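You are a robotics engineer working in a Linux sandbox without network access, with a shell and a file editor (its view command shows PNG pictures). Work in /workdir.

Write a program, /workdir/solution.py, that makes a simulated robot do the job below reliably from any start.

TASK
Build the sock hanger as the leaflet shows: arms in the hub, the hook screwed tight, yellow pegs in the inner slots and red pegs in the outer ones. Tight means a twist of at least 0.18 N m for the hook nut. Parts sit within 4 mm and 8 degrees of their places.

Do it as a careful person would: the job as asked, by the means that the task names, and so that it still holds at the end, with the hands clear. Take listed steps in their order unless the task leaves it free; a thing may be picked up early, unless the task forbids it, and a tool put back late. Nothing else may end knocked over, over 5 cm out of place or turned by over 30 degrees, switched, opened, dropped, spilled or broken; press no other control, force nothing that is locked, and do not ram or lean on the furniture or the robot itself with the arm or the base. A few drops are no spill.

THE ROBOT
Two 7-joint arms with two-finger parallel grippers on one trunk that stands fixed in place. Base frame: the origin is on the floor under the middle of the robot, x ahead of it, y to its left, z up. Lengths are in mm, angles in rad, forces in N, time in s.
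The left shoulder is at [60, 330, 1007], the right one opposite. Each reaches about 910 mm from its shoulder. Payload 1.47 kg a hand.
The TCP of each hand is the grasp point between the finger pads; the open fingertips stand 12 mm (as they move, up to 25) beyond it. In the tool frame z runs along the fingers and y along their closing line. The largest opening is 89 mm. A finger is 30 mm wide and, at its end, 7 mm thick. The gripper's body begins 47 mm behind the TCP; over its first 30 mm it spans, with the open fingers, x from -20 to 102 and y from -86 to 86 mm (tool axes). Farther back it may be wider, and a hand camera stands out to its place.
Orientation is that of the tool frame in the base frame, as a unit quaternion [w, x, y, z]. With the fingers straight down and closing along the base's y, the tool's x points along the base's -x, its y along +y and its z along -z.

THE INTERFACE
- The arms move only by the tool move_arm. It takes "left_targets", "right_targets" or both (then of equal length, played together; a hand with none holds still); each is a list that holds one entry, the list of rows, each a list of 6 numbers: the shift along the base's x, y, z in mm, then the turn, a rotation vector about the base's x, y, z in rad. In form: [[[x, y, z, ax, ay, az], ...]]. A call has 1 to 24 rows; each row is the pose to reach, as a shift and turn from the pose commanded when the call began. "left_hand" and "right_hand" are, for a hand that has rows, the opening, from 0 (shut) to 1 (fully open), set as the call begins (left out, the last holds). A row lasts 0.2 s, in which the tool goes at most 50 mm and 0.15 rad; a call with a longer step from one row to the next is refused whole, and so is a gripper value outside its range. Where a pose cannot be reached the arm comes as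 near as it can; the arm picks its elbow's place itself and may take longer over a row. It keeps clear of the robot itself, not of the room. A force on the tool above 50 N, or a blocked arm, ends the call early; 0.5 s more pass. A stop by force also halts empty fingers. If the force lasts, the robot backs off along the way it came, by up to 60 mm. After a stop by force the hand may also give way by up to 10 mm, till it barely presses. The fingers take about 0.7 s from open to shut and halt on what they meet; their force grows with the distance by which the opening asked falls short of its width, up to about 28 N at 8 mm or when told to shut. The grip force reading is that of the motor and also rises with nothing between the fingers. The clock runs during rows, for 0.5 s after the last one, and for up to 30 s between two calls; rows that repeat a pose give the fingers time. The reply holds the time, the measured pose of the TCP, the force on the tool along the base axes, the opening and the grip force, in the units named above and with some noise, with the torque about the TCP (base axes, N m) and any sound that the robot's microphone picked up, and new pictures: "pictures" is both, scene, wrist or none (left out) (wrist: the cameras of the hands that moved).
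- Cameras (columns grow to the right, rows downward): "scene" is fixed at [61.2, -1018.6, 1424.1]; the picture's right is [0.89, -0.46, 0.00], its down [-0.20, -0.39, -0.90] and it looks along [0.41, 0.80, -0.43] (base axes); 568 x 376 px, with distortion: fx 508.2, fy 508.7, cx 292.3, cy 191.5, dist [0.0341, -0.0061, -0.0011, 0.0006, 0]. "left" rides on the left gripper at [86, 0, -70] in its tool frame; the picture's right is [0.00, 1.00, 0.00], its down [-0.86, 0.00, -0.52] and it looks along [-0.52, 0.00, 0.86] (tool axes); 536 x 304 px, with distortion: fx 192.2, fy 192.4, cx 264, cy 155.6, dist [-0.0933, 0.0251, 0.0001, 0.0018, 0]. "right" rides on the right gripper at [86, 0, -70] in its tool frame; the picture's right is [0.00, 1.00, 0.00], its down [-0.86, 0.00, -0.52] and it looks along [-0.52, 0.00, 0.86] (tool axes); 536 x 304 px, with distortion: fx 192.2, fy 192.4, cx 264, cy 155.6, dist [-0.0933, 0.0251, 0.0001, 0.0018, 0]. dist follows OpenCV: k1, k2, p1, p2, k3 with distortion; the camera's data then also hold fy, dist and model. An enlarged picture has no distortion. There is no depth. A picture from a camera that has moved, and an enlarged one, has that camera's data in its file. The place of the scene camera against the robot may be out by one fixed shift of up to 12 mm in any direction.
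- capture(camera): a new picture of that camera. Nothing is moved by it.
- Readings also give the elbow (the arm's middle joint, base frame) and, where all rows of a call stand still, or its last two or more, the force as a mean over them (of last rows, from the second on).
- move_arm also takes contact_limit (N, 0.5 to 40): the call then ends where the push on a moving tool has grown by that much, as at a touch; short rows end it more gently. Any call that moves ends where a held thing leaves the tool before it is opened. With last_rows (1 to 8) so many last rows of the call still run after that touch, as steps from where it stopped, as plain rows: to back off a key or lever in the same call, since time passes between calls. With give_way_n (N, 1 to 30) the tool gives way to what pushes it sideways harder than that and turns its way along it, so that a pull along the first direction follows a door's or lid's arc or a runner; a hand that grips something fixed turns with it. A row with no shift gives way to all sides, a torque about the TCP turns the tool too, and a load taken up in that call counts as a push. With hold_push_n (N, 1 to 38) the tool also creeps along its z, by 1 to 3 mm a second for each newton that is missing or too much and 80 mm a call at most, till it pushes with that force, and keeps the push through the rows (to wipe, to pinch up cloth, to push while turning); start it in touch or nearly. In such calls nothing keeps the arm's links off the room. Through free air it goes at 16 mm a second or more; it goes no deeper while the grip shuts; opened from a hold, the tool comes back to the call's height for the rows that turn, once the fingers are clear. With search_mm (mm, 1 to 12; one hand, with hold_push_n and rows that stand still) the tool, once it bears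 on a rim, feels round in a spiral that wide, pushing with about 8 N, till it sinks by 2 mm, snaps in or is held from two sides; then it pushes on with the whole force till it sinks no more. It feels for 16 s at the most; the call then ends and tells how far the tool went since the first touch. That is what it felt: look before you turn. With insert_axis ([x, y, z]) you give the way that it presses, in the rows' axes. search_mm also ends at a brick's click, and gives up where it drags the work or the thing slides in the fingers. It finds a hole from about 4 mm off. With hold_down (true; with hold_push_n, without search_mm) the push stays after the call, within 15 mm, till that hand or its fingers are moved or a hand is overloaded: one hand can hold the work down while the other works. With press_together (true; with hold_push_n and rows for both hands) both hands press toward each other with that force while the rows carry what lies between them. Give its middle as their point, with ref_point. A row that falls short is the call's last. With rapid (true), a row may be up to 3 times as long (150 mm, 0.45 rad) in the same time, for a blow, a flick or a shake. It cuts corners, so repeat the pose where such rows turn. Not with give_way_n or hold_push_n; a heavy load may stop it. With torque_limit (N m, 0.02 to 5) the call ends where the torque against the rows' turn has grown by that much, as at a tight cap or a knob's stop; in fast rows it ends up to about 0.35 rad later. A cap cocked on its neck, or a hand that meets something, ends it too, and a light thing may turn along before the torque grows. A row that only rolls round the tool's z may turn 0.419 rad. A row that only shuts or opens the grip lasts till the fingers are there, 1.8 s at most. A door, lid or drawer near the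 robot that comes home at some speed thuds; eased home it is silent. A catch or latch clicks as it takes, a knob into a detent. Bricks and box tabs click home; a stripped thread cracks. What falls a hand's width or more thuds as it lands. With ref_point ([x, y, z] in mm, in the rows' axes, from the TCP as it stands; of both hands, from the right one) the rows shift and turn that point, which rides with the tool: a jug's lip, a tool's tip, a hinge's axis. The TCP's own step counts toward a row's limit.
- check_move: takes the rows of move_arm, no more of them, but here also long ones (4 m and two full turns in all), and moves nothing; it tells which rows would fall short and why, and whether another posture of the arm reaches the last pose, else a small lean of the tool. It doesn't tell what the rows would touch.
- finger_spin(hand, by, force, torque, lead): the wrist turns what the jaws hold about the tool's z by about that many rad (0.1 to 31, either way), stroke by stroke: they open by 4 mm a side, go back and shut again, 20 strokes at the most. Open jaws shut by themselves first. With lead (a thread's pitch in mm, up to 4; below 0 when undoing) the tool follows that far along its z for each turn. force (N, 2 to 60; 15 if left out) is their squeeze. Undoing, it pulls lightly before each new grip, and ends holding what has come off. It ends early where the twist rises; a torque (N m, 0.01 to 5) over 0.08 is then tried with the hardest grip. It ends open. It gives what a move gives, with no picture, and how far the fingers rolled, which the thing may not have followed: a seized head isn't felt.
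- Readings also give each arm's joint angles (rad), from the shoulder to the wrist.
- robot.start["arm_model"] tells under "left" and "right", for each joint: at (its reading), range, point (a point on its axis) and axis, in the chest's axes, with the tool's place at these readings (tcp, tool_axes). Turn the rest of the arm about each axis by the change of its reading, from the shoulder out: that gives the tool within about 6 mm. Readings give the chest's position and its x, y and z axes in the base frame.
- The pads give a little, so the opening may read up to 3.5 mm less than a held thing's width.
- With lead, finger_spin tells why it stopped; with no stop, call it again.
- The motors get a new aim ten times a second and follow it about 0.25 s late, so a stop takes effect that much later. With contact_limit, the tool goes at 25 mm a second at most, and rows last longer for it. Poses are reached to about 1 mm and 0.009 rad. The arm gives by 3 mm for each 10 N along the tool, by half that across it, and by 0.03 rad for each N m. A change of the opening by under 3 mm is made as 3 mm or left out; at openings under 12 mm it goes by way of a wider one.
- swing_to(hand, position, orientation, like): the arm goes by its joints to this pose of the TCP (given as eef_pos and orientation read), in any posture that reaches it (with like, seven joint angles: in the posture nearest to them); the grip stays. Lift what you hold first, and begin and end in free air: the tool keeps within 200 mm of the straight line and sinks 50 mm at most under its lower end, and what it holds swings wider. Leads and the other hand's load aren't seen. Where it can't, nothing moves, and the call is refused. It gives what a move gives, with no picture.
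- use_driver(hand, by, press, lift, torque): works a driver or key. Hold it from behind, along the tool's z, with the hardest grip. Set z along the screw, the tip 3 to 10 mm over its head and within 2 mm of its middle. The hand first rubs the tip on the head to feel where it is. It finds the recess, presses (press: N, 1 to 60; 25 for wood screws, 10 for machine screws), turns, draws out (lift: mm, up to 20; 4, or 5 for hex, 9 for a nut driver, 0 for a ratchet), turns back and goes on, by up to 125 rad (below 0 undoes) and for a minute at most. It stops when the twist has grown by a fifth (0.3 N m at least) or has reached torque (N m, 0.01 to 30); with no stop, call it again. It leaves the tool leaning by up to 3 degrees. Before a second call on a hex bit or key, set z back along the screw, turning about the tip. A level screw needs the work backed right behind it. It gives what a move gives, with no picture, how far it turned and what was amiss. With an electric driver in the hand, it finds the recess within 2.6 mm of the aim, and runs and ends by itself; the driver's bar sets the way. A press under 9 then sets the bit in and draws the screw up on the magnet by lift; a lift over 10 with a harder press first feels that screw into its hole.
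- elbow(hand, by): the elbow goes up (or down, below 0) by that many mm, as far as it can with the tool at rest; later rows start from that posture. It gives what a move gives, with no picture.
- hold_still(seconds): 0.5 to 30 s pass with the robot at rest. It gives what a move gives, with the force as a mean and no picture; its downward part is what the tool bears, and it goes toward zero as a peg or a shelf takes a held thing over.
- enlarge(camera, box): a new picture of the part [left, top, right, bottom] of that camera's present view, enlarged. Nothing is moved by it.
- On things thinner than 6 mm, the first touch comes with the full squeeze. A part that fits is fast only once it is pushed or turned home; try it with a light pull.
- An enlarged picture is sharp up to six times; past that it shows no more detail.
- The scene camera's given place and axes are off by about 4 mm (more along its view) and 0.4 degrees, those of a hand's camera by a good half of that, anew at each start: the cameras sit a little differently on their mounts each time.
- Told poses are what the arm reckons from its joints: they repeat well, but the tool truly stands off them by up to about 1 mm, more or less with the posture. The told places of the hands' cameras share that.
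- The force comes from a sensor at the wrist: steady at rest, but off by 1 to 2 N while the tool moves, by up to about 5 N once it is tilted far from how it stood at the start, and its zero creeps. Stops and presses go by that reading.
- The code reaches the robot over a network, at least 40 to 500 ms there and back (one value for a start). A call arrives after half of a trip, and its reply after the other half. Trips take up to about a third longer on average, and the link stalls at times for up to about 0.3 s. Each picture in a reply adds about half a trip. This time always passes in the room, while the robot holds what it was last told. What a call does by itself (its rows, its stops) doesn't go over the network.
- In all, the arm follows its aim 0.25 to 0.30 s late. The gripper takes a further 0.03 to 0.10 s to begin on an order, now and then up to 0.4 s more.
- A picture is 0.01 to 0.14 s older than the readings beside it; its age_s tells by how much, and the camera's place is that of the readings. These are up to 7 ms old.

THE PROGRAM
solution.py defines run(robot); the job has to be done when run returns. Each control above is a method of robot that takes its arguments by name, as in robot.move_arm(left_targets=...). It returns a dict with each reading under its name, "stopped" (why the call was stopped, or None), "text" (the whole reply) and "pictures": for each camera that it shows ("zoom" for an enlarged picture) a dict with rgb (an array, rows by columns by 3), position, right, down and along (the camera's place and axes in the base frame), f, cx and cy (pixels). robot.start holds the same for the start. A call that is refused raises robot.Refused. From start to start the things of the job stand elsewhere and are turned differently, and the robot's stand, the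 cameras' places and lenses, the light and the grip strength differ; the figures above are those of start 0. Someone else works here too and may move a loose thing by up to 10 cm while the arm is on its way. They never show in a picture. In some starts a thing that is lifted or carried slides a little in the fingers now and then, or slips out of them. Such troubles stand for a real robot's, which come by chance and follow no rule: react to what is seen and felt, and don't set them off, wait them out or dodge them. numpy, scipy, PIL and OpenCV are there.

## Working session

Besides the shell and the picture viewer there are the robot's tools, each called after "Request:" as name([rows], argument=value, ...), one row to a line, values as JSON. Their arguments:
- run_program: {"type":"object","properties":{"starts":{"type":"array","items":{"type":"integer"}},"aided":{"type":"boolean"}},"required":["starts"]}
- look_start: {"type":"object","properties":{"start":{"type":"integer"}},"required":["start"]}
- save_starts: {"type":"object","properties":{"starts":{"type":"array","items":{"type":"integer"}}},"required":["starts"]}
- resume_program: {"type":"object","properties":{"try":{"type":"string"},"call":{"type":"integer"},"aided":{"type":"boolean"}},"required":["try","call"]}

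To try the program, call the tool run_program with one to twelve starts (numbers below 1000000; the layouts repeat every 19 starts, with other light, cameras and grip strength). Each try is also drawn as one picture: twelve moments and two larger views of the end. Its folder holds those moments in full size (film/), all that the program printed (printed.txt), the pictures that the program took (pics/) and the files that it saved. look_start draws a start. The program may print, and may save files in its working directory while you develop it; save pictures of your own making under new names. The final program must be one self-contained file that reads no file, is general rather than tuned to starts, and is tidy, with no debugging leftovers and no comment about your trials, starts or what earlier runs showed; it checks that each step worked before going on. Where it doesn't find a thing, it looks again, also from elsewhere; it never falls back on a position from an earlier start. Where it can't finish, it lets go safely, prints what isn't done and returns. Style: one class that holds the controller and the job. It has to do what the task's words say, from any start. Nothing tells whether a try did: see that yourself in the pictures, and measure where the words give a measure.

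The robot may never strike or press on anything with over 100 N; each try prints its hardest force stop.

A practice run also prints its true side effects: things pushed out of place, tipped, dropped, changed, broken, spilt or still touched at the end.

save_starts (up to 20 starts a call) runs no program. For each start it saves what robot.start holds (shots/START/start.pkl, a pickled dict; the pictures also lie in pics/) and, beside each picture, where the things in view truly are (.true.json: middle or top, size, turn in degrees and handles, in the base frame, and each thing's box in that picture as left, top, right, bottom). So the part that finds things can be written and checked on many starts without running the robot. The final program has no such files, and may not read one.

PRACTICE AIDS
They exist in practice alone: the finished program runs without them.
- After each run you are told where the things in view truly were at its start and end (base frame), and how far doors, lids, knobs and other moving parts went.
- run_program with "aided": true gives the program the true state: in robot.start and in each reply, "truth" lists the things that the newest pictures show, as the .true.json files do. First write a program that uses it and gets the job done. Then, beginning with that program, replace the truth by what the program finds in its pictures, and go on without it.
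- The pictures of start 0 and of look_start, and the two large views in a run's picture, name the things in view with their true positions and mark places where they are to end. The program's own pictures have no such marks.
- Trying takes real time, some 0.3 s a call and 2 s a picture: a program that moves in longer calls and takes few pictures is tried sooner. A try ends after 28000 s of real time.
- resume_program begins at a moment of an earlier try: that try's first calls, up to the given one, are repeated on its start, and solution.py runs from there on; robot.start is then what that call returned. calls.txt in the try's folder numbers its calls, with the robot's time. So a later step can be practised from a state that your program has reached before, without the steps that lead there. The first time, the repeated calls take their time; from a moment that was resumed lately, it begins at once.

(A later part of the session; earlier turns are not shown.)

```bash
cd /workdir && cat dev/p1_geometry.py
```

```text
"""Builds the sock hanger: arms into the hub, hook nut screwed tight, yellow pegs, red pegs.

Every part is located by fitting its edge model to pictures from the hand cameras. Grasps, hand-overs
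and paths are chosen with the arms' own kinematics and a clearance check. Poses are 4 x 4 matrices in
the base frame; lengths are in mm and angles in rad.
"""
from functools import lru_cache
from itertools import permutations, product
from types import SimpleNamespace as Record

import cv2
import numpy as np
from numpy.linalg import inv, norm
from scipy.spatial import ConvexHull
from scipy.spatial.transform import Rotation

HANDS = ("left", "right")
OTHER = {"left": "right", "right": "left"}
X, Y, Z = np.eye(3)
PI = np.pi
FULL_OPENING = 88.9
TABLE_HEIGHT = 740.0
BOARD = 8.0                                # thickness of the boards that the parts lie on
HUB_HEIGHT = 104.0                         # from the table to the top of the hub's crown
ARM_SEAT = 12.55                           # from the hub's axis to the head of a seated arm
SLOTS = {"yellow": 59.5, "red": 103.5}     # from an arm's head to the slot for each colour
PEG_HEAD, PEG_LENGTH = 12.0, 71.8
STUD = 12.0                                # height of the threaded stud over the crown
THREAD, CLAMPED, PITCH = 8.0, 2.0, 2.0     # the nut's height over the crown as it catches and when down; its pitch
TIGHT, PUSH = 0.25, 28.0                   # the least twist accepted, in N m, and the push that holds the hub, in N
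BINS, SPAN = 12, 70                        # edge directions told apart; the widest slide, in pixels
RING = 58.1                                # from the nut's underside to the middle of its hook
FOUND = 0.45                               # the least score of a fit that is believed


class Setback(Exception):
    """A step did not work; the job goes on from what is seen afterwards."""


def among(thing, things):
    return any(thing is other for other in things)


def cheapest(options, bound, extra):
    """The option whose bound and extra cost add up to the least, or None; options come sorted by their bound."""
    best, least = None, np.inf
    for option in options:
        if bound(option) >= least - 0.2:
            break
        if bound(option) + extra(option) < least:
            best, least = option, bound(option) + extra(option)
    return best


# ---------------------------------------------------------------- poses

def shift(x=0.0, y=0.0, z=0.0):
    pose = np.eye(4)
    pose[:3, 3] = x, y, z
    return pose


def turn(x=0.0, y=0.0, z=0.0):
    pose = np.eye(4)
    pose[:3, :3] = Rotation.from_rotvec([x, y, z]).as_matrix()
    return pose


def frame(origin, x, y, z):
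    pose = shift(*origin)
    pose[:3, :3] = Rotation.from_matrix(np.column_stack([x, y, z])).as_matrix()
    return pose


def nudge(step):
    return shift(*step[:3]) @ turn(*step[3:])


def apply(pose, points):
    return np.asarray(points, float) @ pose[:3, :3].T + pose[:3, 3]


def unit(v):
    return v / (norm(v, axis=-1, keepdims=True) + 1e-12)


def between(a, b):
    """The shift and the rotation vector, in base axes, that lead from pose a to pose b."""
    return np.r_[b[:3, 3] - a[:3, 3], Rotation.from_matrix(b[:3, :3] @ a[:3, :3].T).as_rotvec()]


def advance(pose, step):
    moved = turn(*step[3:]) @ pose
    moved[:3, 3] = pose[:3, 3] + step[:3]
    return moved


def apart(a, b):
    step = between(a, b)
    return norm(step[:3]), norm(step[3:])


def about(point, rotation):
    return shift(*point) @ rotation @ shift(*-np.asarray(point, float))


def heading(v):
    return np.arctan2(v[1], v[0])


def wrap(angle, period=2 * PI):
    return (angle + period / 2) % period - period / 2


def upright(yaw, lean=0.0):
    """Tool pointing down with its camera towards yaw; lean swings the fingers towards the camera."""
    return turn(z=yaw) @ turn(x=PI) @ turn(y=lean)


# ---------------------------------------------------------------- shapes

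def box(x0, x1, y0, y1, z0, z1):
    return np.array(list(product((x0, x1), (y0, y1), (z0, z1))), float)


def drum(*rings, sides=16):
    """Corners of a convex body of revolution given as (radius, height) pairs."""
    a = np.arange(sides) * 2 * PI / sides
    return np.vstack([np.c_[r * np.cos(a), r * np.sin(a), np.full(sides, z)] for r, z in rings])


def line(a, b, count, radius=0.0):
    """Edge samples as rows of point, tangent and radius; a radius marks the outline of a rod."""
    a, b = np.array(a, float), np.array(b, float)
    t = (np.arange(count)[:, None] + 0.75) / (count + 0.5)
    return np.c_[a + t * (b - a), np.tile(unit(b - a), (count, 1)), np.full(count, radius)]


def rod(a, b, count, radius):
    return np.vstack([line(a, b, count, radius), line(a, b, count, -radius)])


def circle(radius, z, count):
    a = np.arange(count) * 2 * PI / count
    flat = np.zeros(count)
    return np.c_[radius * np.cos(a), radius * np.sin(a), flat + z, -np.sin(a), np.cos(a), flat, flat]


def outline(corners, z, counts):
    ends = zip(corners, corners[1:] + corners[:1], counts)
    return np.vstack([line((*a, z), (*b, z), n) for a, b, n in ends])


def rectangle(x0, x1, half, z, counts):
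    return outline([(x0, half), (x1, half), (x1, -half), (x0, -half)], z, counts * 2)


def moved_edges(pose, edges):
    return np.c_[apply(pose, edges[:, :3]), edges[:, 3:6] @ pose[:3, :3].T, edges[:, 6]]


def skin_of(bodies, spacing):
    """Points that cover the surfaces of convex bodies."""
    points = []
    for corners in bodies:
        for triangle in corners[ConvexHull(corners).simplices]:
            n = int(norm(triangle - np.roll(triangle, 1, 0), axis=1).max() / spacing * 1.5) + 1
            weights = [(i, j, n - i - j) for i in range(n + 1) for j in range(n + 1 - i)]
            points.append(np.array(weights) / n @ triangle)
    points = np.vstack(points)
    first = np.unique(np.round(points / spacing), axis=0, return_index=True)[1]
    return np.vstack([points[first], *[corners for corners in bodies if len(corners) <= 16]])


def shape(bodies, edges=(), spacing=8.0):
    """A rigid thing: convex bodies for clearance and occlusion, edges for fitting."""
    planes = [np.unique(ConvexHull(corners).equations.round(5), axis=0) for corners in bodies]
    corners = np.vstack(bodies)
    centre = (corners.min(0) + corners.max(0)) / 2
    return Record(bodies=bodies, planes=np.vstack(planes), corners=corners, centre=centre,
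                  starts=np.cumsum([0] + [len(p) for p in planes[:-1]]),
                  radius=norm(corners - centre, axis=1).max(), skin=skin_of(bodies, spacing),
                  edges=np.vstack(edges) if len(edges) else None)


def hub_shape():
    """Origin in the middle of the crown's top, a T-slot on each of the x and y axes."""
    bodies = [box(-12.2, 12.2, -12.2, 12.2, -20, 0), drum((32, -24), (32, -20), sides=24), drum((4, 0), (4, STUD)),
              drum((15, -99), (15, -24)), drum((50, -HUB_HEIGHT), (50, -98.6), sides=24)]
    edges = [circle(32, -19.7, 48), circle(49.9, -98.6, 72)]
    for k in range(4):
        pose = turn(z=k * PI / 2)
        parts = [line((12.2, -8.45, 0), (12.2, 8.45, 0), 5)]
        for s in (1, -1):
            wall = [(12.2, 8.45 * s), (20.9, 8.45 * s), (20.9, 4.5 * s), (27.95, 4.5 * s), (27.95, 12.15 * s),
                    (12.2, 12.15 * s)]
            parts += [outline(wall, 0, [3, 2, 3, 3, 5])] + [line((*c, 0), (*c, -20), 3) for c in wall[2:5]]
            bodies += [apply(pose, box(11, 28, 8.45 * s, 12.2 * s, -20, 0)),
                       apply(pose, box(20.9, 28, 4.5 * s, 12.2 * s, -20, 0))]
        edges.append(moved_edges(pose, np.vstack(parts)))
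    return shape(bodies, edges)


def arm_shape():
    """Origin on the top face at the end of the T-head, x towards the tip."""
    half = [(0, 7.9), (7.8, 7.9), (7.8, 3.95), (21.65, 3.95), (21.65, 10.95), (121.35, 10.95)]
    edges = [outline(half + [(x, -y) for x, y in half[::-1]], 0, [3, 2, 4, 3, 20, 6, 20, 3, 4, 2, 3, 5]),
             rectangle(21.65, 121.35, 10.95, -11.8, [20, 6])]
    for s in (1, -1):
        edges += [line((x, 10.95 * s, 0), (x, 10.95 * s, -11.8), 3) for x in (21.65, 121.35)]
        edges += [line((x, 7.9 * s, 0), (x, 7.9 * s, -17.3), 4) for x in (0, 7.8)]
        edges += [line((9, 2.3 * s, -19.8), (23, 2.3 * s, -19.8), 4), line((2, 6.2 * s, -19.8), (6, 6.2 * s, -19.8), 2)]
    edges += [rectangle(x - 9.15, x + 9.15, 6.28, z, [5, 4]) for x in SLOTS.values() for z in (0, -11.8)]
    bodies = [np.vstack([box(0, 7.8, -7.9, 7.9, -17.5, 0), box(1.7, 6.1, -6.2, 6.2, -19.9, -19)]),
              np.vstack([box(7, 25.3, -3.95, 3.95, -17.5, 0), box(7, 23.6, -2.3, 2.3, -19.9, -19)]),
              box(21.65, 121.35, 6.28, 10.95, -11.8, 0), box(21.65, 121.35, -10.95, -6.28, -11.8, 0)]
    bodies += [box(a, b, -10.95, 10.95, -11.8, 0) for a, b in ((21.65, 50.35), (68.65, 94.35), (112.65, 121.35))]
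    return shape(bodies, edges)


def peg_shape():
    """Origin in the middle of the head's top, x along the head, the legs towards -z."""
    legs = [(8.55, -14.5), (8.35, -24), (6.95, -44), (6.9, -63), (4.65, -PEG_LENGTH)]
    edges = [rectangle(-11.9, 11.9, 7.92, z, [7, 5]) for z in (-1.2, -11.2)]
    edges.append(rectangle(-4.65, 4.65, 5.55, -PEG_LENGTH, [3, 4]))
    for s, t in product((1, -1), repeat=2):
        edges.append(line((11.9 * s, 7.92 * t, -1.2), (11.9 * s, 7.92 * t, -11.2), 3))
        edges += [line((a[0] * s, 5.55 * t, a[1]), (b[0] * s, 5.55 * t, b[1]), n)
                  for a, b, n in zip(legs, legs[1:], (3, 5, 5, 3))]
    rings = [box(-x, x, -5.55, 5.55, z, z) for x, z in legs]
    bodies = [np.vstack([box(-11.9, 11.9, -7.92, 7.92, -11.2, -1.2), box(-10.8, 10.8, -6.8, 6.8, -PEG_HEAD, 0)]),
              np.vstack(rings[:3]), np.vstack(rings[2:])]
    return shape(bodies, edges, 6.0)


def nut_shape():
    """Origin in the middle of the disc's underside, z up the hook, which bulges towards +x."""
    path = [(0, 0, 18.7), (0, 0, 29.6)]
    path += [(21.05 * np.cos(a), 0, RING + 21.05 * np.sin(a)) for a in np.linspace(-0.59, 3.6, 11)]
    edges = [circle(26, 0, 40), circle(26, 11.9, 40), circle(5.4, 0, 10), rod((0, 0, 1), (0, 0, 11), 4, 27.3)]
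    edges += [rod(a, b, n, 4) for a, b, n in zip(path, path[1:], [4, 7] + [2] * 10)]
    bodies = [drum((26, 0), (26, 11.9), (7.7, 18.7), sides=24)]
    for a, b in zip(np.array(path), np.array(path[1:])):
        along = unit(b - a)
        bodies.append(apply(frame(a, Y, np.cross(along, Y), along), drum((4, 0), (4, norm(b - a)), sides=6)))
    return shape(bodies, edges)


def leaflet_shape():
    """Origin in the middle of the front lower edge, x to the back."""
    edges = [line((0, -209, 6), (0, 209, 6), 40)] + [line((0, y, 6), (48, y, 90), 16) for y in (-209, 209)]
    bodies = [np.vstack([box(0, 193, -210, 210, 0, 6), box(147, 153, -210, 210, 268, 268)])]
    return shape(bodies, edges, 80.0)


def joined(members):
    """One shape, for fitting only, out of (pose, shape) pairs."""
    counts = np.cumsum([0] + [len(body.planes) for _, body in members])
    return Record(planes=np.vstack([body.planes @ inv(pose) for pose, body in members]), centre=members[0][1].centre,
                  starts=np.concatenate([body.starts + count for (_, body), count in zip(members, counts)]),
                  edges=np.vstack([moved_edges(pose, body.edges) for pose, body in members]))


def fingertip(opening):
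    """How far the fingertips stand beyond the TCP."""
    return np.sqrt(55.0 ** 2 - (opening / 2 - 9) ** 2) - 30


@lru_cache(maxsize=None)
def gripper_shape(opening):
    tip, y = fingertip(opening), opening / 2
    knuckle = 49 + 0.42 * opening, -32 - 0.36 * opening
    bodies = [np.vstack([box(-20, 20, -42, 42, -49, -48), box(-27, 27, -52, 52, -90, -62),
                         box(-38, 38, -40, 40, -150, -140)]),
              box(-55, -27, -14, 14, -130, -76), box(70, 105, -15, 15, -97, -48),
              np.vstack([box(35, 36, -6, 6, -122, -106), box(79, 80, -6, 6, -92, -76)])]
    for s in (1, -1):
        link = [(y, tip - 44), (y + 13, tip - 36), knuckle, (knuckle[0], knuckle[1] - 10), (50, -82), (15, -52)]
        bodies += [np.vstack([box(-15.5, 15.5, s * y, s * (y + 6.5), tip - 45, tip - 3.5),
                              box(-12, 12, s * y, s * (y + 6), tip - 1, tip)]),
                   box(-9, 9, s * (y + 6), s * (y + 13), tip - 45, tip - 9),
                   np.array([(x, s * a, b) for a, b in link for x in (-15, 15)])]
    hand = shape(bodies, spacing=13.0)
    hand.blinds = shape(bodies[:1] + bodies[4:], spacing=100.0)
    hand.skin = np.vstack([hand.skin, skin_of([bodies[4], bodies[7]], 6.0)])
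    return hand


def distance(body, points):
    """A lower bound of each point's distance from a shape, in the shape's frame; negative inside."""
    heights = points @ body.planes[:, :3].T + body.planes[:, 3]
    return np.maximum.reduceat(heights, body.starts, axis=1).min(1)


def strayed(body, a, b):
    """How far any corner of a shape moves between two poses."""
    return norm(apply(a, body.corners) - apply(b, body.corners), axis=1).max()


def gap(points, obstacles, radii=0.0):
    """The least distance, up to 40 mm, of points or balls from (pose, shape) pairs."""
    least, radii = 40.0, np.broadcast_to(radii, len(points))
    for pose, body in obstacles:
        near = norm(points - apply(pose, body.centre), axis=1) < body.radius + radii + least
        if near.any():
            least = min(least, (distance(body, apply(inv(pose), points[near])) - radii[near]).min())
    return least


def room(pose, body, obstacles):
    """The least distance of a shape from (pose, shape) pairs, tested from both sides."""
    skins = [apply(place, other.skin) for place, other in obstacles]
    return min(gap(apply(pose, body.skin), obstacles), gap(np.vstack(skins), [(pose, body)]))


def hidden(body, points, eye, margin):
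    """Which points the shape, grown by the margin, hides from the eye; all in the shape's frame."""
    normals = body.planes[:, :3].T
    rate = (eye - points) @ normals
    rate[np.abs(rate) < 1e-9] = 1e-9
    t = (margin - body.planes[:, 3] - points @ normals) / rate
    enter = np.maximum.reduceat(np.where(rate < 0, t, 0), body.starts, axis=1)
    leave = np.minimum.reduceat(np.where(rate > 0, t, 1), body.starts, axis=1)
    return (np.maximum(enter, 0) < np.minimum(leave, 1)).any(1)


HUB, ARM, PEG, NUT, LEAFLET = hub_shape(), arm_shape(), peg_shape(), nut_shape(), leaflet_shape()
RACK = shape([box(-28, 28, -13, 13, -PEG_LENGTH, -43)])    # the piece of rack round a peg, in the peg's frame
```

```bash
cd /workdir && cat dev/p2_vision.py dev/p2b_search.py
```

```text
# ---------------------------------------------------------------- pictures

def camera_pose(picture):
    return frame(picture["position"], picture["right"], picture["down"], picture["along"])


def make_view(rgb, f, middle, camera, blinds):
    """A distortion-free picture with its camera's pose and the (pose, shape) pairs that block it."""
    image = cv2.GaussianBlur(np.sqrt(rgb), (0, 0), 0.7)
    grain = np.median(norm(np.diff(image, axis=1), axis=2))
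    return Record(rgb=rgb, image=image, threshold=max(0.011, 1.5 * grain), camera=camera, blinds=blinds,
                  f=f, middle=np.array(middle), size=np.array(rgb.shape[1::-1]), maps={})


def reduced(view, point):
    """The view at about a pixel for each mm at the point."""
    scale = min(1.0, 1.1 * norm(point - view.camera[:3, 3]) / view.f)
    rgb = cv2.resize(view.rgb, None, fx=scale, fy=scale, interpolation=cv2.INTER_AREA)
    return make_view(rgb, view.f * scale, (view.middle + 0.5) * scale - 0.5, view.camera, view.blinds)


def project(view, points):
    local = (points - view.camera[:3, 3]) @ view.camera[:3, :3]
    return view.middle + view.f * local[..., :2] / np.maximum(local[..., 2:], 1.0)


def inside(view, pixels, border):
    return ((pixels >= border) & (pixels <= view.size - 1 - border)).all(-1)


def sample(image, pixels):
    pixels = pixels.astype(np.float32)
    return cv2.remap(image, pixels[..., 0], pixels[..., 1], cv2.INTER_LINEAR, borderMode=cv2.BORDER_REPLICATE)


def unblocked(view, points):
    """Which points lie behind none of the view's blinds."""
    eye, clear = view.camera[:3, 3], np.ones(len(points), bool)
    rays = unit(points - eye)
    for place, blind in view.blinds:
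        near = clear & (norm(np.cross(rays, apply(place, blind.centre) - eye), axis=1) < blind.radius + 2)
        if near.any():
            back = inv(place)
            clear[near] = ~hidden(blind, apply(back, points[near]), apply(back, eye), 0.8)
    return clear


def visible_edges(view, body, pose, border=3):
    """The edge samples that the view shows: their points in the body's frame, pixels and normals."""
    local_eye = apply(inv(pose), view.camera[:3, 3])
    points, tangents, radii = np.split(body.edges, [3, 6], axis=1)
    rays = unit(points - local_eye)
    across = np.cross(tangents, rays)
    points = points + unit(across) * radii
    world = apply(pose, points)
    pixels = project(view, world)
    along = unit(project(view, apply(pose, points + tangents)) - pixels)
    shown = inside(view, pixels, border) & (norm(across, axis=1) > 0.25) & ~hidden(body, points, local_eye, -0.25)
    shown[shown] = unblocked(view, world[shown])
    return points[shown], pixels[shown], np.c_[along[:, 1], -along[:, 0]][shown]


def find_edges(view, pixels, normals, window):
    """The offset along each normal to the likeliest edge within the window, and whether there is one."""
    offsets = np.arange(-window - 1, window + 1.1, 0.5)
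    lines = pixels[:, None] + offsets[:, None] * normals[:, None]
    side = np.c_[-normals[:, 1], normals[:, 0]][:, None]
    profile = sum(sample(view.image, lines + k * side) for k in (-1.5, 0, 1.5)) / 3
    slope = norm(profile[:, 2:] - profile[:, :-2], axis=2)
    before, here, after, offsets = slope[:, :-2], slope[:, 1:-1], slope[:, 2:], offsets[2:-2]
    peaks = (here >= before) & (here > after) & (here > view.threshold)
    merit = peaks * np.sqrt(here) * np.exp(-(offsets / (0.85 * window)) ** 2)
    best = np.arange(len(pixels)), merit.argmax(1)
    bend = np.minimum(before[best] - 2 * here[best] + after[best], -1e-9)
    return offsets[best[1]] + np.clip(0.25 * (before[best] - after[best]) / bend, -0.5, 0.5), merit[best] > 0


def match_edges(view, body, pose, window):
    points, pixels, normals = visible_edges(view, body, pose)
    if not len(points):
        return points, pixels, normals, 0
    offsets, found = find_edges(view, pixels, normals, window)
    return points[found], (pixels + offsets[:, None] * normals)[found], normals[found], len(points)


def edge_errors(view, pose, points, targets, normals):
    """Pixel errors with their derivatives by a nudge of the body and by a nudge of the camera."""
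    relative = inv(view.camera) @ pose
    local = apply(relative, points)
    flat = local[:, :2] / local[:, 2:]
    errors = ((view.middle + view.f * flat - targets) * normals).sum(1)
    slope = np.c_[normals, -(normals * flat).sum(1)] * view.f / local[:, 2:]
    own = slope @ relative[:3, :3]
    return errors, np.c_[own, np.cross(points, own)], -np.c_[slope, np.cross(local, slope)]


def fit(body, pose, views, windows, spread, pivot=None, trim=None):
    """Moves a pose until the body's edges lie on those of the views.

    spread is the expected error of the pose along and about the axes of pivot, by default the base's axes
    at the body's centre. With trim, the like spread of the camera's mount, the views' cameras are corrected
    too. The result's score is the share of the visible samples that lie on an edge.
    """
    pivot = shift(*apply(pose, body.centre)) if pivot is None else pivot
    offset = inv(pivot) @ pose
    stiffness = 1 / np.square(np.r_[spread, trim if trim else [1e-6] * 6])
    gone = np.zeros(12)
    for window in windows:
        matches = [match_edges(view, body, pivot @ offset, window) for view in views]
        for _ in range(3):
            terms = [edge_errors(view, pivot, apply(offset, points), targets, normals)
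                     for view, (points, targets, normals, _) in zip(views, matches)]
            errors = np.concatenate([term[0] for term in terms])
            slopes = np.vstack([np.c_[term[1], term[2]] for term in terms])
            weighted = slopes.T / (max(0.5, window / 4) ** 2 + errors ** 2) / 4
            step = -np.linalg.solve(weighted @ slopes + np.diag(stiffness), weighted @ errors + stiffness * gone)
            gone += step
            pivot = pivot @ nudge(step[:6])
            for view in views if trim else ():
                view.camera = view.camera @ nudge(step[6:])
    count = sum(match[3] for match in matches)
    return Record(pose=pivot @ offset, count=count, score=np.exp(-errors ** 2).sum() / max(count, 25))


# ---------------------------------------------------------------- searching

def ramp(value, low, high):
    return np.clip((value - low) / (high - low), 0, 1)


def tint(rgb, colour):
    """How surely each pixel has the colour, whatever the brightness."""
    red, green, blue = np.moveaxis(rgb + 0.01, -1, 0)
    cool, pale, lit = green / red, blue / green, ramp(red + green, 0.1, 0.2)
    if colour == "teal":
        return lit * ramp(cool, 1.15, 1.7) * ramp(pale, 0.6, 0.72) * ramp(pale, 1.3, 1.15)
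    if colour == "red":
        return lit * ramp(cool, 0.56, 0.42)
    if colour == "yellow":
        return lit * ramp(pale, 0.52, 0.4) * ramp(cool, 0.52, 0.62) * ramp(cool, 1.3, 1.15)
    return lit * ramp(cool * pale, 0.48, 0.62) * ramp(cool, 1.35, 1.2) * ramp(pale, 1.35, 1.2)


def coloured(view, body, pose, colour):
    """The share of the body's visible surface that has the colour."""
    centres = np.array([corners.mean(0) for corners in body.bodies])
    world = apply(pose, np.vstack([centres, 0.5 * (centres[0] + body.bodies[0])]))
    pixels = project(view, world)
    pixels = pixels[inside(view, pixels, 1) & unblocked(view, world)]
    return tint(sample(view.rgb, pixels[None]), colour).mean() if len(pixels) else 1.0


def edge_maps(view, colour):
    """For each direction, how clearly a pixel lies at an edge of the colour that faces that way."""
    if colour not in view.maps:
        plain = colour in ("white", None)
        image = view.image if plain else cv2.GaussianBlur(tint(view.rgb, colour), (0, 0), 0.7)
        dx, dy = (np.atleast_3d(cv2.Sobel(image, cv2.CV_32F, *order)) / 8 for order in ((1, 0), (0, 1)))
        doubled = np.square(dx + 1j * dy).sum(2)
        strength = np.sqrt(np.abs(doubled))
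        crest = np.maximum(strength - cv2.GaussianBlur(strength, (0, 0), 2), 0) ** 2
        crest /= crest + (0.12 * view.threshold if plain else 0.03) ** 2
        maps = []
        for k in range(BINS):
            aligned = np.maximum(np.cos(np.angle(doubled) - 2 * PI * k / BINS), 0) ** 3
            near = cv2.dilate((aligned * crest).astype(np.float32), np.ones((3, 3)))
            maps.append(cv2.GaussianBlur(near, (0, 0), 1) - 0.6 * cv2.GaussianBlur(near, (0, 0), 12))
        view.maps[colour] = np.pad(np.round(100 * np.array(maps)).astype(np.int8), [(0, 0)] + [(2 * SPAN,) * 2] * 2)
    return view.maps[colour]


def cast(view, pixel, point, normal):
    """Where a pixel's ray meets the plane through a point."""
    eye, ray = view.camera[:3, 3], view.camera[:3, :3] @ np.r_[(pixel - view.middle) / view.f, 1]
    return eye + ray * ((point - eye) @ normal) / (ray @ normal)


def slide(view, body, colour, pose, reach, normal=Z):
    """Slides a body's outline over the view, up to reach mm in a plane, to where it scores best."""
    centre = apply(pose, body.centre)
    span = int(min(reach * view.f / norm(centre - view.camera[:3, 3]) + 1, SPAN - 1))
    _, pixels, normals = visible_edges(view, body, pose, -span)
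    if len(pixels) < 12:
        return Record(pose=pose, score=0.0, count=len(pixels))
    bins = np.round(heading(normals.T) * BINS / PI).astype(int) % BINS
    columns, rows = (np.round(pixels).astype(int) + 2 * SPAN - span).T
    windows = np.lib.stride_tricks.sliding_window_view(edge_maps(view, colour), (2 * span + 1,) * 2, axis=(1, 2))
    sums = windows[bins, rows, columns].sum(0, dtype=np.int32)
    row, column = np.unravel_index(sums.argmax(), sums.shape)
    found = cast(view, project(view, centre) + (column - span, row - span), centre, normal)
    return Record(pose=shift(*(found - centre)) @ pose, score=sums.max() / 100 / (len(pixels) + 10), count=len(pixels))


def ranked(results):
    return sorted(results, key=lambda result: -result.score)


def slide_in_all(views, body, colour, pose, reach, normal, leeway):
    """Slides a body in each view and puts it where their rays meet, which may be about leeway mm off the plane."""
    centre = apply(pose, body.centre)
    results = [slide(view, body, colour, pose, reach, normal) for view in views]
    stiffness, pull = np.outer(normal, normal) / leeway ** 2, np.zeros(3)
    for view, result in zip(views, results):
        found = apply(result.pose, body.centre)
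        ray = unit(found - view.camera[:3, 3])
        across = (np.eye(3) - np.outer(ray, ray)) / 1.5 ** 2
        stiffness, pull = stiffness + across, pull + across @ (found - centre)
    return Record(pose=shift(*np.linalg.solve(stiffness, pull)) @ pose, score=sum(result.score for result in results))


def locate(views, body, colour, guesses, reach, spread, pivot=None, tries=3):
    """The best fit to close views, starting from guessed poses that may be off by reach mm.

    Without a pivot the guesses slide over the table; with one they are of a held part and slide across the view.
    """
    centre = apply(guesses[0], body.centre)
    small = [reduced(view, centre) for view in views]
    normal = Z if pivot is None else unit(centre - views[0].camera[:3, 3])
    slid = ranked(slide_in_all(small, body, colour, guess, reach, normal, spread[2]) for guess in guesses)
    results = []
    for guess in guesses[:1] + [rough.pose for rough in slid[:tries]]:
        pose = fit(body, guess, small, (5, 3.5, 2.5, 2), spread, pivot).pose
        results.append(fit(body, pose, views, (5, 3, 2, 2), spread, pivot))
    return ranked(results)[0]


def resting(body, rotation, lift=BOARD / 2):
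    """The pose of a turned body that lies over the origin."""
    centred = rotation @ shift(*-body.centre)
    return shift(z=lift - apply(centred, body.corners)[:, 2].min()) @ centred


def spun(poses, step, low=0, high=360):
    return [turn(z=np.radians(yaw)) @ pose for pose in poses for yaw in np.arange(low, high, step)]


def sightings(view, body, colour, rests, table):
    """Where a view from above seems to show a body in one of its rests: at its colour, or if white anywhere."""
    def best_at(place, reach):
        return ranked(slide(view, body, colour, shift(*place[:2], table) @ rest, reach) for rest in rests)[0]

    if colour == "white":
        rough = ranked(best_at(place, 58) for place in PLACES if abs(place[1] - view.camera[1, 3]) < 130)
        return [best_at(apply(result.pose, body.centre), 20) for result in rough[:3]]
    mask, found = tint(view.rgb, colour), []
    height = Z * (table + apply(rests[0], body.centre)[2])
    for _ in range(25):
        _, peak, _, pixel = cv2.minMaxLoc(cv2.GaussianBlur(mask, (0, 0), 3))
        if peak < 0.6:
            break
        place = cast(view, np.array(pixel), height, Z)
        cv2.circle(mask, pixel, 10, 0, -1)
        if unblocked(view, place[None])[0]:
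            found.append(best_at(place, body.radius))
            if found[-1].score > 0.3:
                hull = cv2.convexHull(project(view, apply(found[-1].pose, body.corners)).round().astype(np.int32))
                cv2.fillConvexPoly(mask, hull, 0)
                cv2.polylines(mask, [hull], True, 0, 5)
    return found


def search(views, body, colour, rests, table):
    """The sightings of all views, best first, each scored by all the views that show its place."""
    results = []
    for seen in (seen for view in views for seen in sightings(view, body, colour, rests, table)):
        centre = apply(seen.pose, body.centre)
        showing = [view for view in views if inside(view, project(view, centre), 18) and unblocked(view, centre[None])[0]]
        scores = [slide(view, body, colour, seen.pose, 5).score * (0.5 + coloured(view, body, seen.pose, colour) / 2)
                  for view in showing]
        results.append(Record(pose=seen.pose, centre=centre, score=sum(scores) / (len(scores) + 0.2)))
    distinct = []
    for result in ranked(results):
        if all(norm(result.centre - other.centre) > 22 for other in distinct):
            distinct.append(result)
    return distinct


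def bare_table(views, points):
    """How surely the views, above their fingers, show the table's wood at each point: a row a view, nan if unseen."""
    rows = []
    for view in views:
        red, green, blue = np.moveaxis(cv2.GaussianBlur(view.rgb, (0, 0), 1) + 0.01, -1, 0)
        warm = (red > 0.25) & (green > 0.55 * red) & (green < 0.95 * red)
        ratio = blue / red / np.percentile((blue / red)[warm], 25)
        wood = ramp(ratio, 1.25, 1.12) * ramp(ratio, 0.7, 0.8) * ramp(red, 0.1, 0.2)
        pixels = project(view, points)
        shown = inside(view, pixels, 0) & (pixels[..., 1] < 0.62 * view.size[1])
        rows.append(np.where(shown, sample(wood.astype(np.float32), pixels), np.nan))
    return np.array(rows)


def find_leaflet(views, table):
    """The pose of the leaflet whose face hides the table while wood shows round it."""
    def on_face(ups, sides):
        return np.array([(150 * up, 210 * side, 6 + 262 * up) for up in ups for side in sides])

    face = np.vstack([on_face((0.05, 0.3, 0.6), np.linspace(-0.94, 0.94, 9)), on_face((0.15, 0.45), (-0.94, 0.94))])
    rim = np.vstack([on_face((0.05, 0.15, 0.3, 0.45), (-1.07, 1.07)), line((-14, -210, 0), (-14, 210, 0), 14)[:, :3]])
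    poses = np.array([shift(x, y, table) @ turn(z=yaw) for x in range(500, 1000, 12) for y in range(-150, 450, 15)
                      for yaw in np.arange(-0.28, 0.3, 0.07)])
    shares = []
    for points in (face, rim):
        wood = bare_table(views, np.einsum("nij,kj->nki", poses[:, :3, :3], points) + poses[:, None, :3, 3])
        shares.append(np.nansum(wood, (0, 2)) / (np.isfinite(wood).sum((0, 2)) + 5))
    scores = shares[1] - 2 * shares[0]
    return Record(pose=poses[scores.argmax()], score=scores.max())


# ---------------------------------------------------------------- the parts

def pinches(point, closing, approach, width, depth, cost=0.0, leans=(0.0,)):
    """Grasps in a part's frame: the pads close on both sides of a point and reach depth beyond it."""
    grasps = []
    for side, lean in product((1, -1), leans):
        aside = 12 * np.sin(lean)
        level = frame(point, np.cross(side * closing, approach), side * closing, approach)
        pose = level @ shift(z=depth - (12 - abs(aside)) * abs(np.sin(lean))) @ turn(y=lean)
        grasps.append(Record(pose=pose @ shift(aside, 0, -fingertip(width)), width=width, cost=cost + 2 * abs(lean)))
    return grasps


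def arm_grasps():
    grasps = []
    for x in (38, 52, 81, 102):
        cost = abs(x - 50) / 30
        above = pinches((x, 0, 0), Y, -Z, 21.9, 10, cost, (0, 0.35, -0.35, 0.7, -0.7))
        for grasp in above:
            grasp.cost += 2.5 * (grasp.pose[0, 0] > 0)    # the camera should look down on the head
        grasps += above + pinches((x, 0, -11.8), Y, Z, 21.9, 8.5, 0.0, (0, 0.4, -0.4))
        for s in (1, -1):
            grasps += pinches((max(x, 45), 11 * s, -5.9), Z, -s * Y, 11.8, 15, 0.0, (0, 0.4, -0.4))
    return grasps


def peg_grasps():
    grasps = pinches((0, 0, 0), Y, -Z, 16, 9, 0.0, (0, 0.3, -0.3, 0.6, -0.6))
    grasps += pinches((0, 0, 0), X, -Z, 24, 9, 2.5, (0, 0.3, -0.3))
    for s in (1, -1):
        grasps += pinches((0, 5.5 * s, -52), X, -s * Y, 13.8, 8.5, 0.0, (0, 0.4, -0.4))
        grasps += pinches((6.9 * s, 0, -52), Y, -s * X, 11.1, 9.5, 0.0, (0, 0.4, -0.4))
    return grasps


def nut_grasps():
    grasps = pinches((0, 0, RING), Y, -Z, 8, 19)
    for s in (1, -1):
        grasps += pinches((0, 0, RING), Y, s * X, 8, 4, 1.0, (0, 0.4, -0.4))
    for roll in np.arange(12) * PI / 6:
        across, inwards = turn(z=roll)[:3, :2].T
        grasps += pinches((0, 0, 2), across, inwards, 54, 12, 0.0, (0, 0.35, -0.35))
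    return grasps


def hub_grasps():
    crown = [grasp for across in (X, Y) for grasp in pinches((0, 0, 0), across, -Z, 55.9, 14, 0, (0, 0.3, -0.3))]
    return crown + [grasp for across in (X, Y) for grasp in pinches((0, 0, STUD), across, -Z, 8, 10, 3, (0, 0.3))]


def peg_kind(colour):
    lying = [resting(PEG, turn(x=PI / 2 + 0.04)), resting(PEG, turn(y=PI / 2 + 0.11))]
    return Record(name=colour + " peg", shape=PEG, colour=colour, grasps=peg_grasps(), entry=PEG_LENGTH - PEG_HEAD,
                  lift=PEG_LENGTH + 22, rests=spun([resting(PEG, LEVEL, BOARD)], 12, 0, 180), falls=spun(lying, 10),
                  flips=[LEVEL], symmetry=spun([LEVEL], 180))


# A kind of part: its looks and grasps, how far over its place it enters and is carried, how it usually rests and may
# have fallen, the turns that look alike from afar, and the turns in which it fits its place.
LEVEL = np.eye(4)
BACK = shift(z=-60)
SEATS = spun([shift(ARM_SEAT)], 90)
ARMS = Record(name="arm", shape=ARM, colour="teal", grasps=arm_grasps(), entry=20.0, lift=55.0,
              rests=spun([resting(ARM, turn(x=roll)) for roll in (0, PI / 2)], 6), falls=[],
              flips=[about((60.7, 0, -5.9), turn(z=yaw) @ turn(x=k * PI / 2)) for yaw in (0, PI) for k in (0, 2, 1, 3)],
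              symmetry=[LEVEL])
HOOK = Record(name="hook nut", shape=NUT, colour="white", grasps=nut_grasps(), entry=STUD - THREAD, lift=70.0,
              rests=spun([resting(NUT, turn(y=-PI / 2))]
                         + [resting(NUT, turn(y=-1.9) @ turn(z=s * PI / 2), 2) for s in (1, -1)], 9),
              falls=spun([resting(NUT, turn(y=PI / 2)), resting(NUT, LEVEL)], 12),
              flips=spun([LEVEL], 45), symmetry=spun([LEVEL], 60, 0, 180))
YELLOW, RED = peg_kind("yellow"), peg_kind("red")
HUBS = Record(name="hub", shape=HUB, colour="white", grasps=hub_grasps(), lift=2.5,
              rests=spun([resting(HUB, LEVEL, 0)], 10, 0, 90))
STEPS, COUNTS = (ARMS, HOOK, YELLOW, RED), (4, 1, 4, 4)
PARTS = sum(COUNTS)
PLACES = list(product(range(310, 830, 100), range(-500, 760, 100)))
```

```bash
cd /workdir && cat dev/p3_control.py; cat mk.sh lg.sh sm.sh
```

```text
class SockHanger:
    """The controller of both arms and the job that it does with them."""

    def __init__(self, robot):
        self.robot = robot
        self.readings = dict(robot.start)
        self.hands = {name: self.describe_hand(name) for name in HANDS}
        self.left, self.right = self.hands.values()
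        self.table = TABLE_HEIGHT
        self.leaflet = Record(kind=None, shape=LEAFLET, pose=None)
        self.hub = Record(kind=HUBS, shape=HUB, pose=None)
        self.things = [self.leaflet, self.hub]
        self.sockets = [Record(kind=ARMS, holder=self.hub, place=seat, part=None) for seat in SEATS]
        self.stud = Record(kind=HOOK, holder=self.hub, place=shift(z=THREAD), part=None)
        self.sockets.append(self.stud)
        self.wide_views, self.misses = [], []
        self.scans, self.reviewed, self.tight = 0, 0, False

    # ------------------------------------------------------------ kinematics

    def describe_hand(self, name):
        start = self.robot.start
        model, picture = start["arm_model"][name], start["pictures"][name]
        chest = frame(start["chest position"], *start["chest axes"])
        axes = unit(np.array(model["axis"]) @ chest[:3, :3].T)
        home = chest @ frame(model["tcp"], *model["tool_axes"])
        aim = frame(start[name + "_eef_pos"], *home[:3, :3].T)
        return Record(name=name, side=1 if name == "left" else -1, zero=np.array(model["at"]),
                      limits=np.array(model["range"]).T, points=apply(chest, model["point"]), axes=axes,
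                      cross=np.array([np.cross(np.eye(3), axis) for axis in axes]), home=home, aim=aim,
                      mount=inv(aim) @ camera_pose(picture), trim=np.eye(4), calibrated=False, lens=picture, load=None)

    @staticmethod
    def forward(hand, postures):
        """Tool poses, joint points and joint axes for rows of joint angles."""
        angles = np.atleast_2d(postures) - hand.zero
        rotation, offset = np.tile(np.eye(3), (len(angles), 1, 1)), np.zeros((len(angles), 3))
        points, axes = [], []
        for point, axis, cross, angle in zip(hand.points, hand.axes, hand.cross, angles.T[:, :, None, None]):
            points.append(rotation @ point + offset)
            axes.append(rotation @ axis)
            rotation = rotation @ (np.eye(3) + np.sin(angle) * cross + (1 - np.cos(angle)) * cross @ cross)
            offset = points[-1] - rotation @ point
        poses = np.tile(np.eye(4), (len(angles), 1, 1))
        poses[:, :3, :3], poses[:, :3, 3] = rotation, offset
        return poses @ hand.home, np.stack(points, 1), np.stack(axes, 1)

    def postures(self, hand, poses):
        """Elbow-up joint angles for tool poses, and the strain of each: infinite where out of reach."""
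        poses = np.asarray(poses).reshape(-1, 4, 4)
        wrist = poses[:, :3, 3] - 240 * poses[:, :3, 2] - hand.points[0]
        q = np.tile([0, 0.2, 0, 1.7, 0, 1.3, 0], (len(poses), 1))
        q[:, 0] = heading(wrist.T) * hand.axes[0, 2]
        now = self.forward(hand, q)[0]
        twist = np.swapaxes(now[:, :3, :3], 1, 2) @ poses[:, :3, :3]
        spin = np.arctan2(twist[:, 1, 0] - twist[:, 0, 1], twist[:, 0, 0] + twist[:, 1, 1])
        q[:, 6] = spin * np.sign(hand.axes[6] @ hand.home[:3, 2])
        free, todo = [0, 1, 3, 4, 5, 6], np.arange(len(poses))
        for _ in range(30):
            now, points, axes = self.forward(hand, q[todo])
            turns = Rotation.from_matrix(poses[todo, :3, :3] @ np.swapaxes(now[:, :3, :3], 1, 2)).as_rotvec()
            error = np.c_[(poses[todo, :3, 3] - now[:, :3, 3]) / 300, turns]
            slopes = np.concatenate([np.cross(axes, now[:, None, :3, 3] - points) / 300, axes], 2)[:, free]
            step = np.linalg.solve(slopes @ np.swapaxes(slopes, 1, 2) + 1e-3 * np.eye(6), slopes @ error[..., None])[..., 0]
            q[todo[:, None], free] += step / np.maximum(1, np.abs(step).max(1, keepdims=True) / 0.5)
            q[:, 3] = np.maximum(q[:, 3], 0.45)
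            todo = todo[norm(error, axis=1) > 1e-3]
            if not len(todo):
                break
        q[:, [4, 6]] = wrap(q[:, [4, 6]])
        room = np.minimum(q - hand.limits[0], hand.limits[1] - q).min(1) - 0.07
        slack = np.minimum.reduce([room * 2, (q[:, 3] - 0.62), (q[:, 5] - 0.25)])
        strain = np.where(slack > 0, np.maximum(0, 1 - slack / 0.4) ** 2, np.inf)
        strain[todo] = np.inf
        return q, strain

    def joints(self, hand):
        return np.array(self.readings[hand.name + "_joint angles"])

    def pose(self, hand):
        w, x, y, z = self.readings[hand.name + "_orientation"]
        return shift(*self.readings[hand.name + "_eef_pos"]) @ turn(*Rotation.from_quat([x, y, z, w]).as_rotvec())

    def opening(self, hand):
        return self.readings[hand.name + "_gripper_width"]

    # ------------------------------------------------------------ clearance

    def stance(self, hand, posture=None, opening=None):
        """A hand's tool pose, gripper shape and arm (as balls) in a posture, by default the present one."""
        poses, points, _ = self.forward(hand, self.joints(hand) if posture is None else posture)
        tool, (shoulder, elbow, wrist) = poses[0], points[0, [0, 3, 5]]
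        balls = np.vstack([np.linspace(shoulder, elbow, 5), np.linspace(elbow, wrist, 7)[1:],
                           apply(tool, [(0, 0, -245), (0, 0, -205), (0, 0, -165)])])
        return Record(tool=tool, gripper=gripper_shape(round(self.opening(hand) if opening is None else opening)),
                      balls=balls, radii=np.array([70] * 5 + [70, 70, 65, 60, 60, 55, 52, 45, 42]))

    def obstacles(self, *ignored):
        return [(thing.pose, thing.shape) for thing in self.things
                if thing.pose is not None and not among(thing, ignored)]

    @staticmethod
    def mutual_gap(a, b):
        """The least distance between two stances, the grippers among themselves left aside."""
        balls = (norm(a.balls[:, None] - b.balls, axis=2) - a.radii[:, None] - b.radii).min()
        return min(balls, gap(a.balls, [(b.tool, b.gripper)], a.radii), gap(b.balls, [(a.tool, a.gripper)], b.radii))

    def arm_gap(self, stance, obstacles):
        """How far the arm's links stay from the table and the obstacles."""
        over_table = stance.balls[:, 2] - stance.radii - self.table - 25
        return min(over_table.min(), gap(stance.balls, obstacles, stance.radii))

    def free_room(self, stance, obstacles, load=None):
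        """How far the arm, its gripper and its load stay from the table and the obstacles."""
        points = apply(stance.tool, stance.gripper.skin)
        if load:
            points = np.vstack([points, apply(stance.tool @ load.grip, load.shape.skin)])
        return min(points[:, 2].min() - self.table - 22, gap(points, obstacles), self.arm_gap(stance, obstacles))

    def clearance(self, hand, posture, obstacles, other):
        """The free room round the arm in a posture, the other arm's stance included."""
        stance = self.stance(hand, posture)
        return min(self.free_room(stance, obstacles + [(other.tool, other.gripper)], hand.load),
                   self.mutual_gap(stance, other))

    # ------------------------------------------------------------ motion

    def call(self, control, **arguments):
        reply = getattr(self.robot, control)(**arguments)
        self.readings.update(reply)
        for hand in self.hands.values():
            if hand.load:
                hand.load.pose = self.pose(hand) @ hand.load.grip
        return reply

    def follow(self, hand, way, opening=None, step=25.0, spin=0.12, rest=1, **options):
        """Shifts and turns the tool, at most step mm and spin rad a row. Tells whether it went unstopped."""
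        if opening is not None:
            options[hand.name + "_hand"] = float(np.clip(opening / FULL_OPENING, 0, 1))
        count = int(max(norm(way[:3]) / step, norm(way[3:]) / spin)) + 1
        strides = np.array([np.divide(way, count)] * count + [np.zeros(6)] * rest)
        for first in range(0, len(strides), 24):
            rows = np.cumsum(strides[first:first + 24], axis=0)
            if self.call("move_arm", **{hand.name + "_targets": [rows.tolist()]}, **options)["stopped"]:
                hand.aim = self.pose(hand)
                return False
            hand.aim = advance(hand.aim, rows[-1])
        return True

    def move(self, hand, goal, **options):
        return self.follow(hand, between(hand.aim, goal), **options)

    def force(self, hand):
        return np.array(self.readings[hand.name + "_contact_force"])

    def twist(self, hand):
        return self.readings[hand.name + "_wrist_torque"][2]

    def press(self, hand, push, zero):
        """Leans on what the hand holds, straight down with that force, and gives way to the sides."""
        for _ in range(12):
            excess = self.force(hand) - zero - push * Z
            if norm(excess) < 1 + push / 15:
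                break
            self.follow(hand, np.r_[np.clip(excess * (0.35, 0.35, 0.5), -7, 7), 0, 0, 0], step=4)

    def grip(self, hand, opening):
        self.follow(hand, np.zeros(6), opening, rest=0)
        return self.opening(hand)

    def swing(self, hand, posture):
        goal = self.forward(hand, posture)[0][0]
        x, y, z, w = Rotation.from_matrix(goal[:3, :3]).as_quat().tolist()
        try:
            reply = self.call("swing_to", hand=hand.name, position=goal[:3, 3].tolist(), orientation=[w, x, y, z],
                              like=posture.tolist())
        except self.robot.Refused:
            path = self.forward(hand, np.linspace(self.joints(hand), posture, 9)[1:])[0]
            return all(self.move(hand, pose, rest=0) for pose in path)
        hand.aim = self.pose(hand) if reply["stopped"] else goal
        return not reply["stopped"]

    def route(self, hand, goal):
        """Postures that lead to the goal posture, raised at the shoulder as far as the way needs it."""
        obstacles, other = self.obstacles(hand.load), self.stance(self.hands[OTHER[hand.name]])
        start = self.joints(hand)
        ends = [self.clearance(hand, q, obstacles, other) for q in (start, goal)]

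        def free(a, b):
            path = np.linspace(a, b, int((np.abs(b - a) / [0.03, 0.03, 0.1, 0.04, 0.08, 0.08, 0.15]).max()) + 2)
            tips = self.forward(hand, path)[0][:, :3, 3]
            if tips[:, 2].min() < min(tips[0, 2], tips[-1, 2]) - 35:
                return False
            need = 16 if ends[0] > 20 < ends[1] else np.minimum(16, np.minimum(
                ends[0] - 2 + 0.1 * norm(tips - self.pose(hand)[:3, 3], axis=1),
                ends[1] - 2 + 0.1 * norm(tips - self.forward(hand, goal)[0][0, :3, 3], axis=1)))
            return all(self.clearance(hand, q, obstacles, other) > room
                       for q, room in zip(path, np.broadcast_to(need, len(path))))

        lifts = (0, 0.12, 0.25, 0.42, 0.65)
        for first, last in sorted(product(lifts, repeat=2), key=lambda pair: max(pair) + 0.3 * sum(pair)):
            stops = [start] + [q - lift * np.eye(7)[1] for q, lift in ((start, first), (goal, last)) if lift] + [goal]
            if all(free(a, b) for a, b in zip(stops, stops[1:])):
                return stops
        return None

    def travel(self, hand, goal, optional=False):
        """Takes the tool through free air to a pose. If that is optional, it tells whether there was a way."""
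        (posture,), (strain,) = self.postures(hand, goal)
        stops = self.route(hand, posture) if strain < np.inf else None
        if stops is None:
            if optional:
                return False
            raise Setback(f"the {hand.name} hand has no free way")
        for a, b in zip(stops, stops[1:]):
            pieces = int(np.abs(b - a)[:6].max() / 1.1) + 1
            for q in np.linspace(a, b, pieces + 1)[1:]:
                if not self.swing(hand, q):
                    raise Setback(f"the {hand.name} hand was stopped on its way: {self.readings['stopped']}")
        self.move(hand, goal, rest=0)
        return True

    def park(self, hand):
        goal = shift(290, 500 * hand.side, 1100) @ upright(0.6 * hand.side)
        if apart(hand.aim, goal)[0] > 5:
            self.travel(hand, goal)

    # ------------------------------------------------------------ looking

    def look(self, hand, points=None, margin=10.0):
        """A view through the hand's camera, enlarged to the given points and a margin in mm round them."""
        lens = hand.lens
        size = np.array(lens["rgb"].shape[1::-1])
        low, span = np.zeros(2), size
        if points is not None:
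            local = apply(inv(hand.aim @ hand.mount @ hand.trim), points)
            depth = np.maximum(local[:, 2:], 20)
            flat = np.clip(local[:, :2] / depth, -1.7, 1.7)
            square = (flat ** 2).sum(1, keepdims=True)
            flat *= 1 + lens["dist"][0] * square + lens["dist"][1] * square ** 2
            pixels = np.vstack([flat + s * margin / depth for s in (1, -1)]) * lens["f"] + (lens["cx"], lens["cy"])
            pixels = np.clip(pixels, 0, size)
            span = size * np.clip((np.ptp(pixels, axis=0) / size).max(), 1 / 6, 1)
            low = np.clip((pixels.min(0) + pixels.max(0) - span) / 2, 0, size - span)
        area = [int(round(v)) for v in (*low, *(low + span))]
        picture = self.call("enlarge", camera=hand.name, box=area)["pictures"]["zoom"]
        told = camera_pose(picture)
        tool, other = told @ inv(hand.mount), self.hands[OTHER[hand.name]]
        blinds = [(tool, gripper_shape(round(self.opening(hand))).blinds),
                  (self.pose(other), gripper_shape(round(self.opening(other))))]
        view = make_view(picture["rgb"].astype(np.float32) / 255, picture["f"], (picture["cx"], picture["cy"]),
                         told @ hand.trim, blinds)
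        view.hand, view.tool, view.told, view.grippers = hand, tool, told, blinds
        return view

    @staticmethod
    def viewpoint(hand, target, orientation, reach):
        """The tool pose that shows the target, reach mm away, in the part of the picture clear of the fingers."""
        return shift(*target) @ orientation @ shift(*-apply(hand.mount, reach * unit(np.array([0, -0.28, 1]))))
#!/bin/bash
# mk.sh final | dev [statefile [mode]]
cd /workdir; P="dev/p1_geometry.py dev/p2_vision.py dev/p2b_search.py dev/p3_control.py dev/p4_job.py"
if [ "$1" = final ]; then cat $P dev/p5_run.py > solution.py
else cat $P dev/dbg.py dev/x_common.py > solution.py
  if [ -n "$2" ]; then echo "RESUME='/workdir/runs/$2'; RESUME_MODE=${3:-1}" >> solution.py; fi
fi
python -c "import ast;ast.parse(open('solution.py').read())"
#!/bin/bash
cd /workdir/runs; d=$(ls -d [0-9]*_start$1 | tail -1); echo $d; cut -c1-${2:-220} $d/log.txt
#!/bin/bash
# summary of the newest runs of the given starts
for s in "$@"; do echo "== $(/workdir/lg.sh $s | head -1) L$((s%19))"; /workdir/lg.sh $s 130 | grep 'PRINT\|TWIST\|enters False\|SOUND\|better place \[\|Traceback' | sed 's/PRINT //' | uniq -w 16 -c | cut -c5- | head -${N:-10}; done
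```

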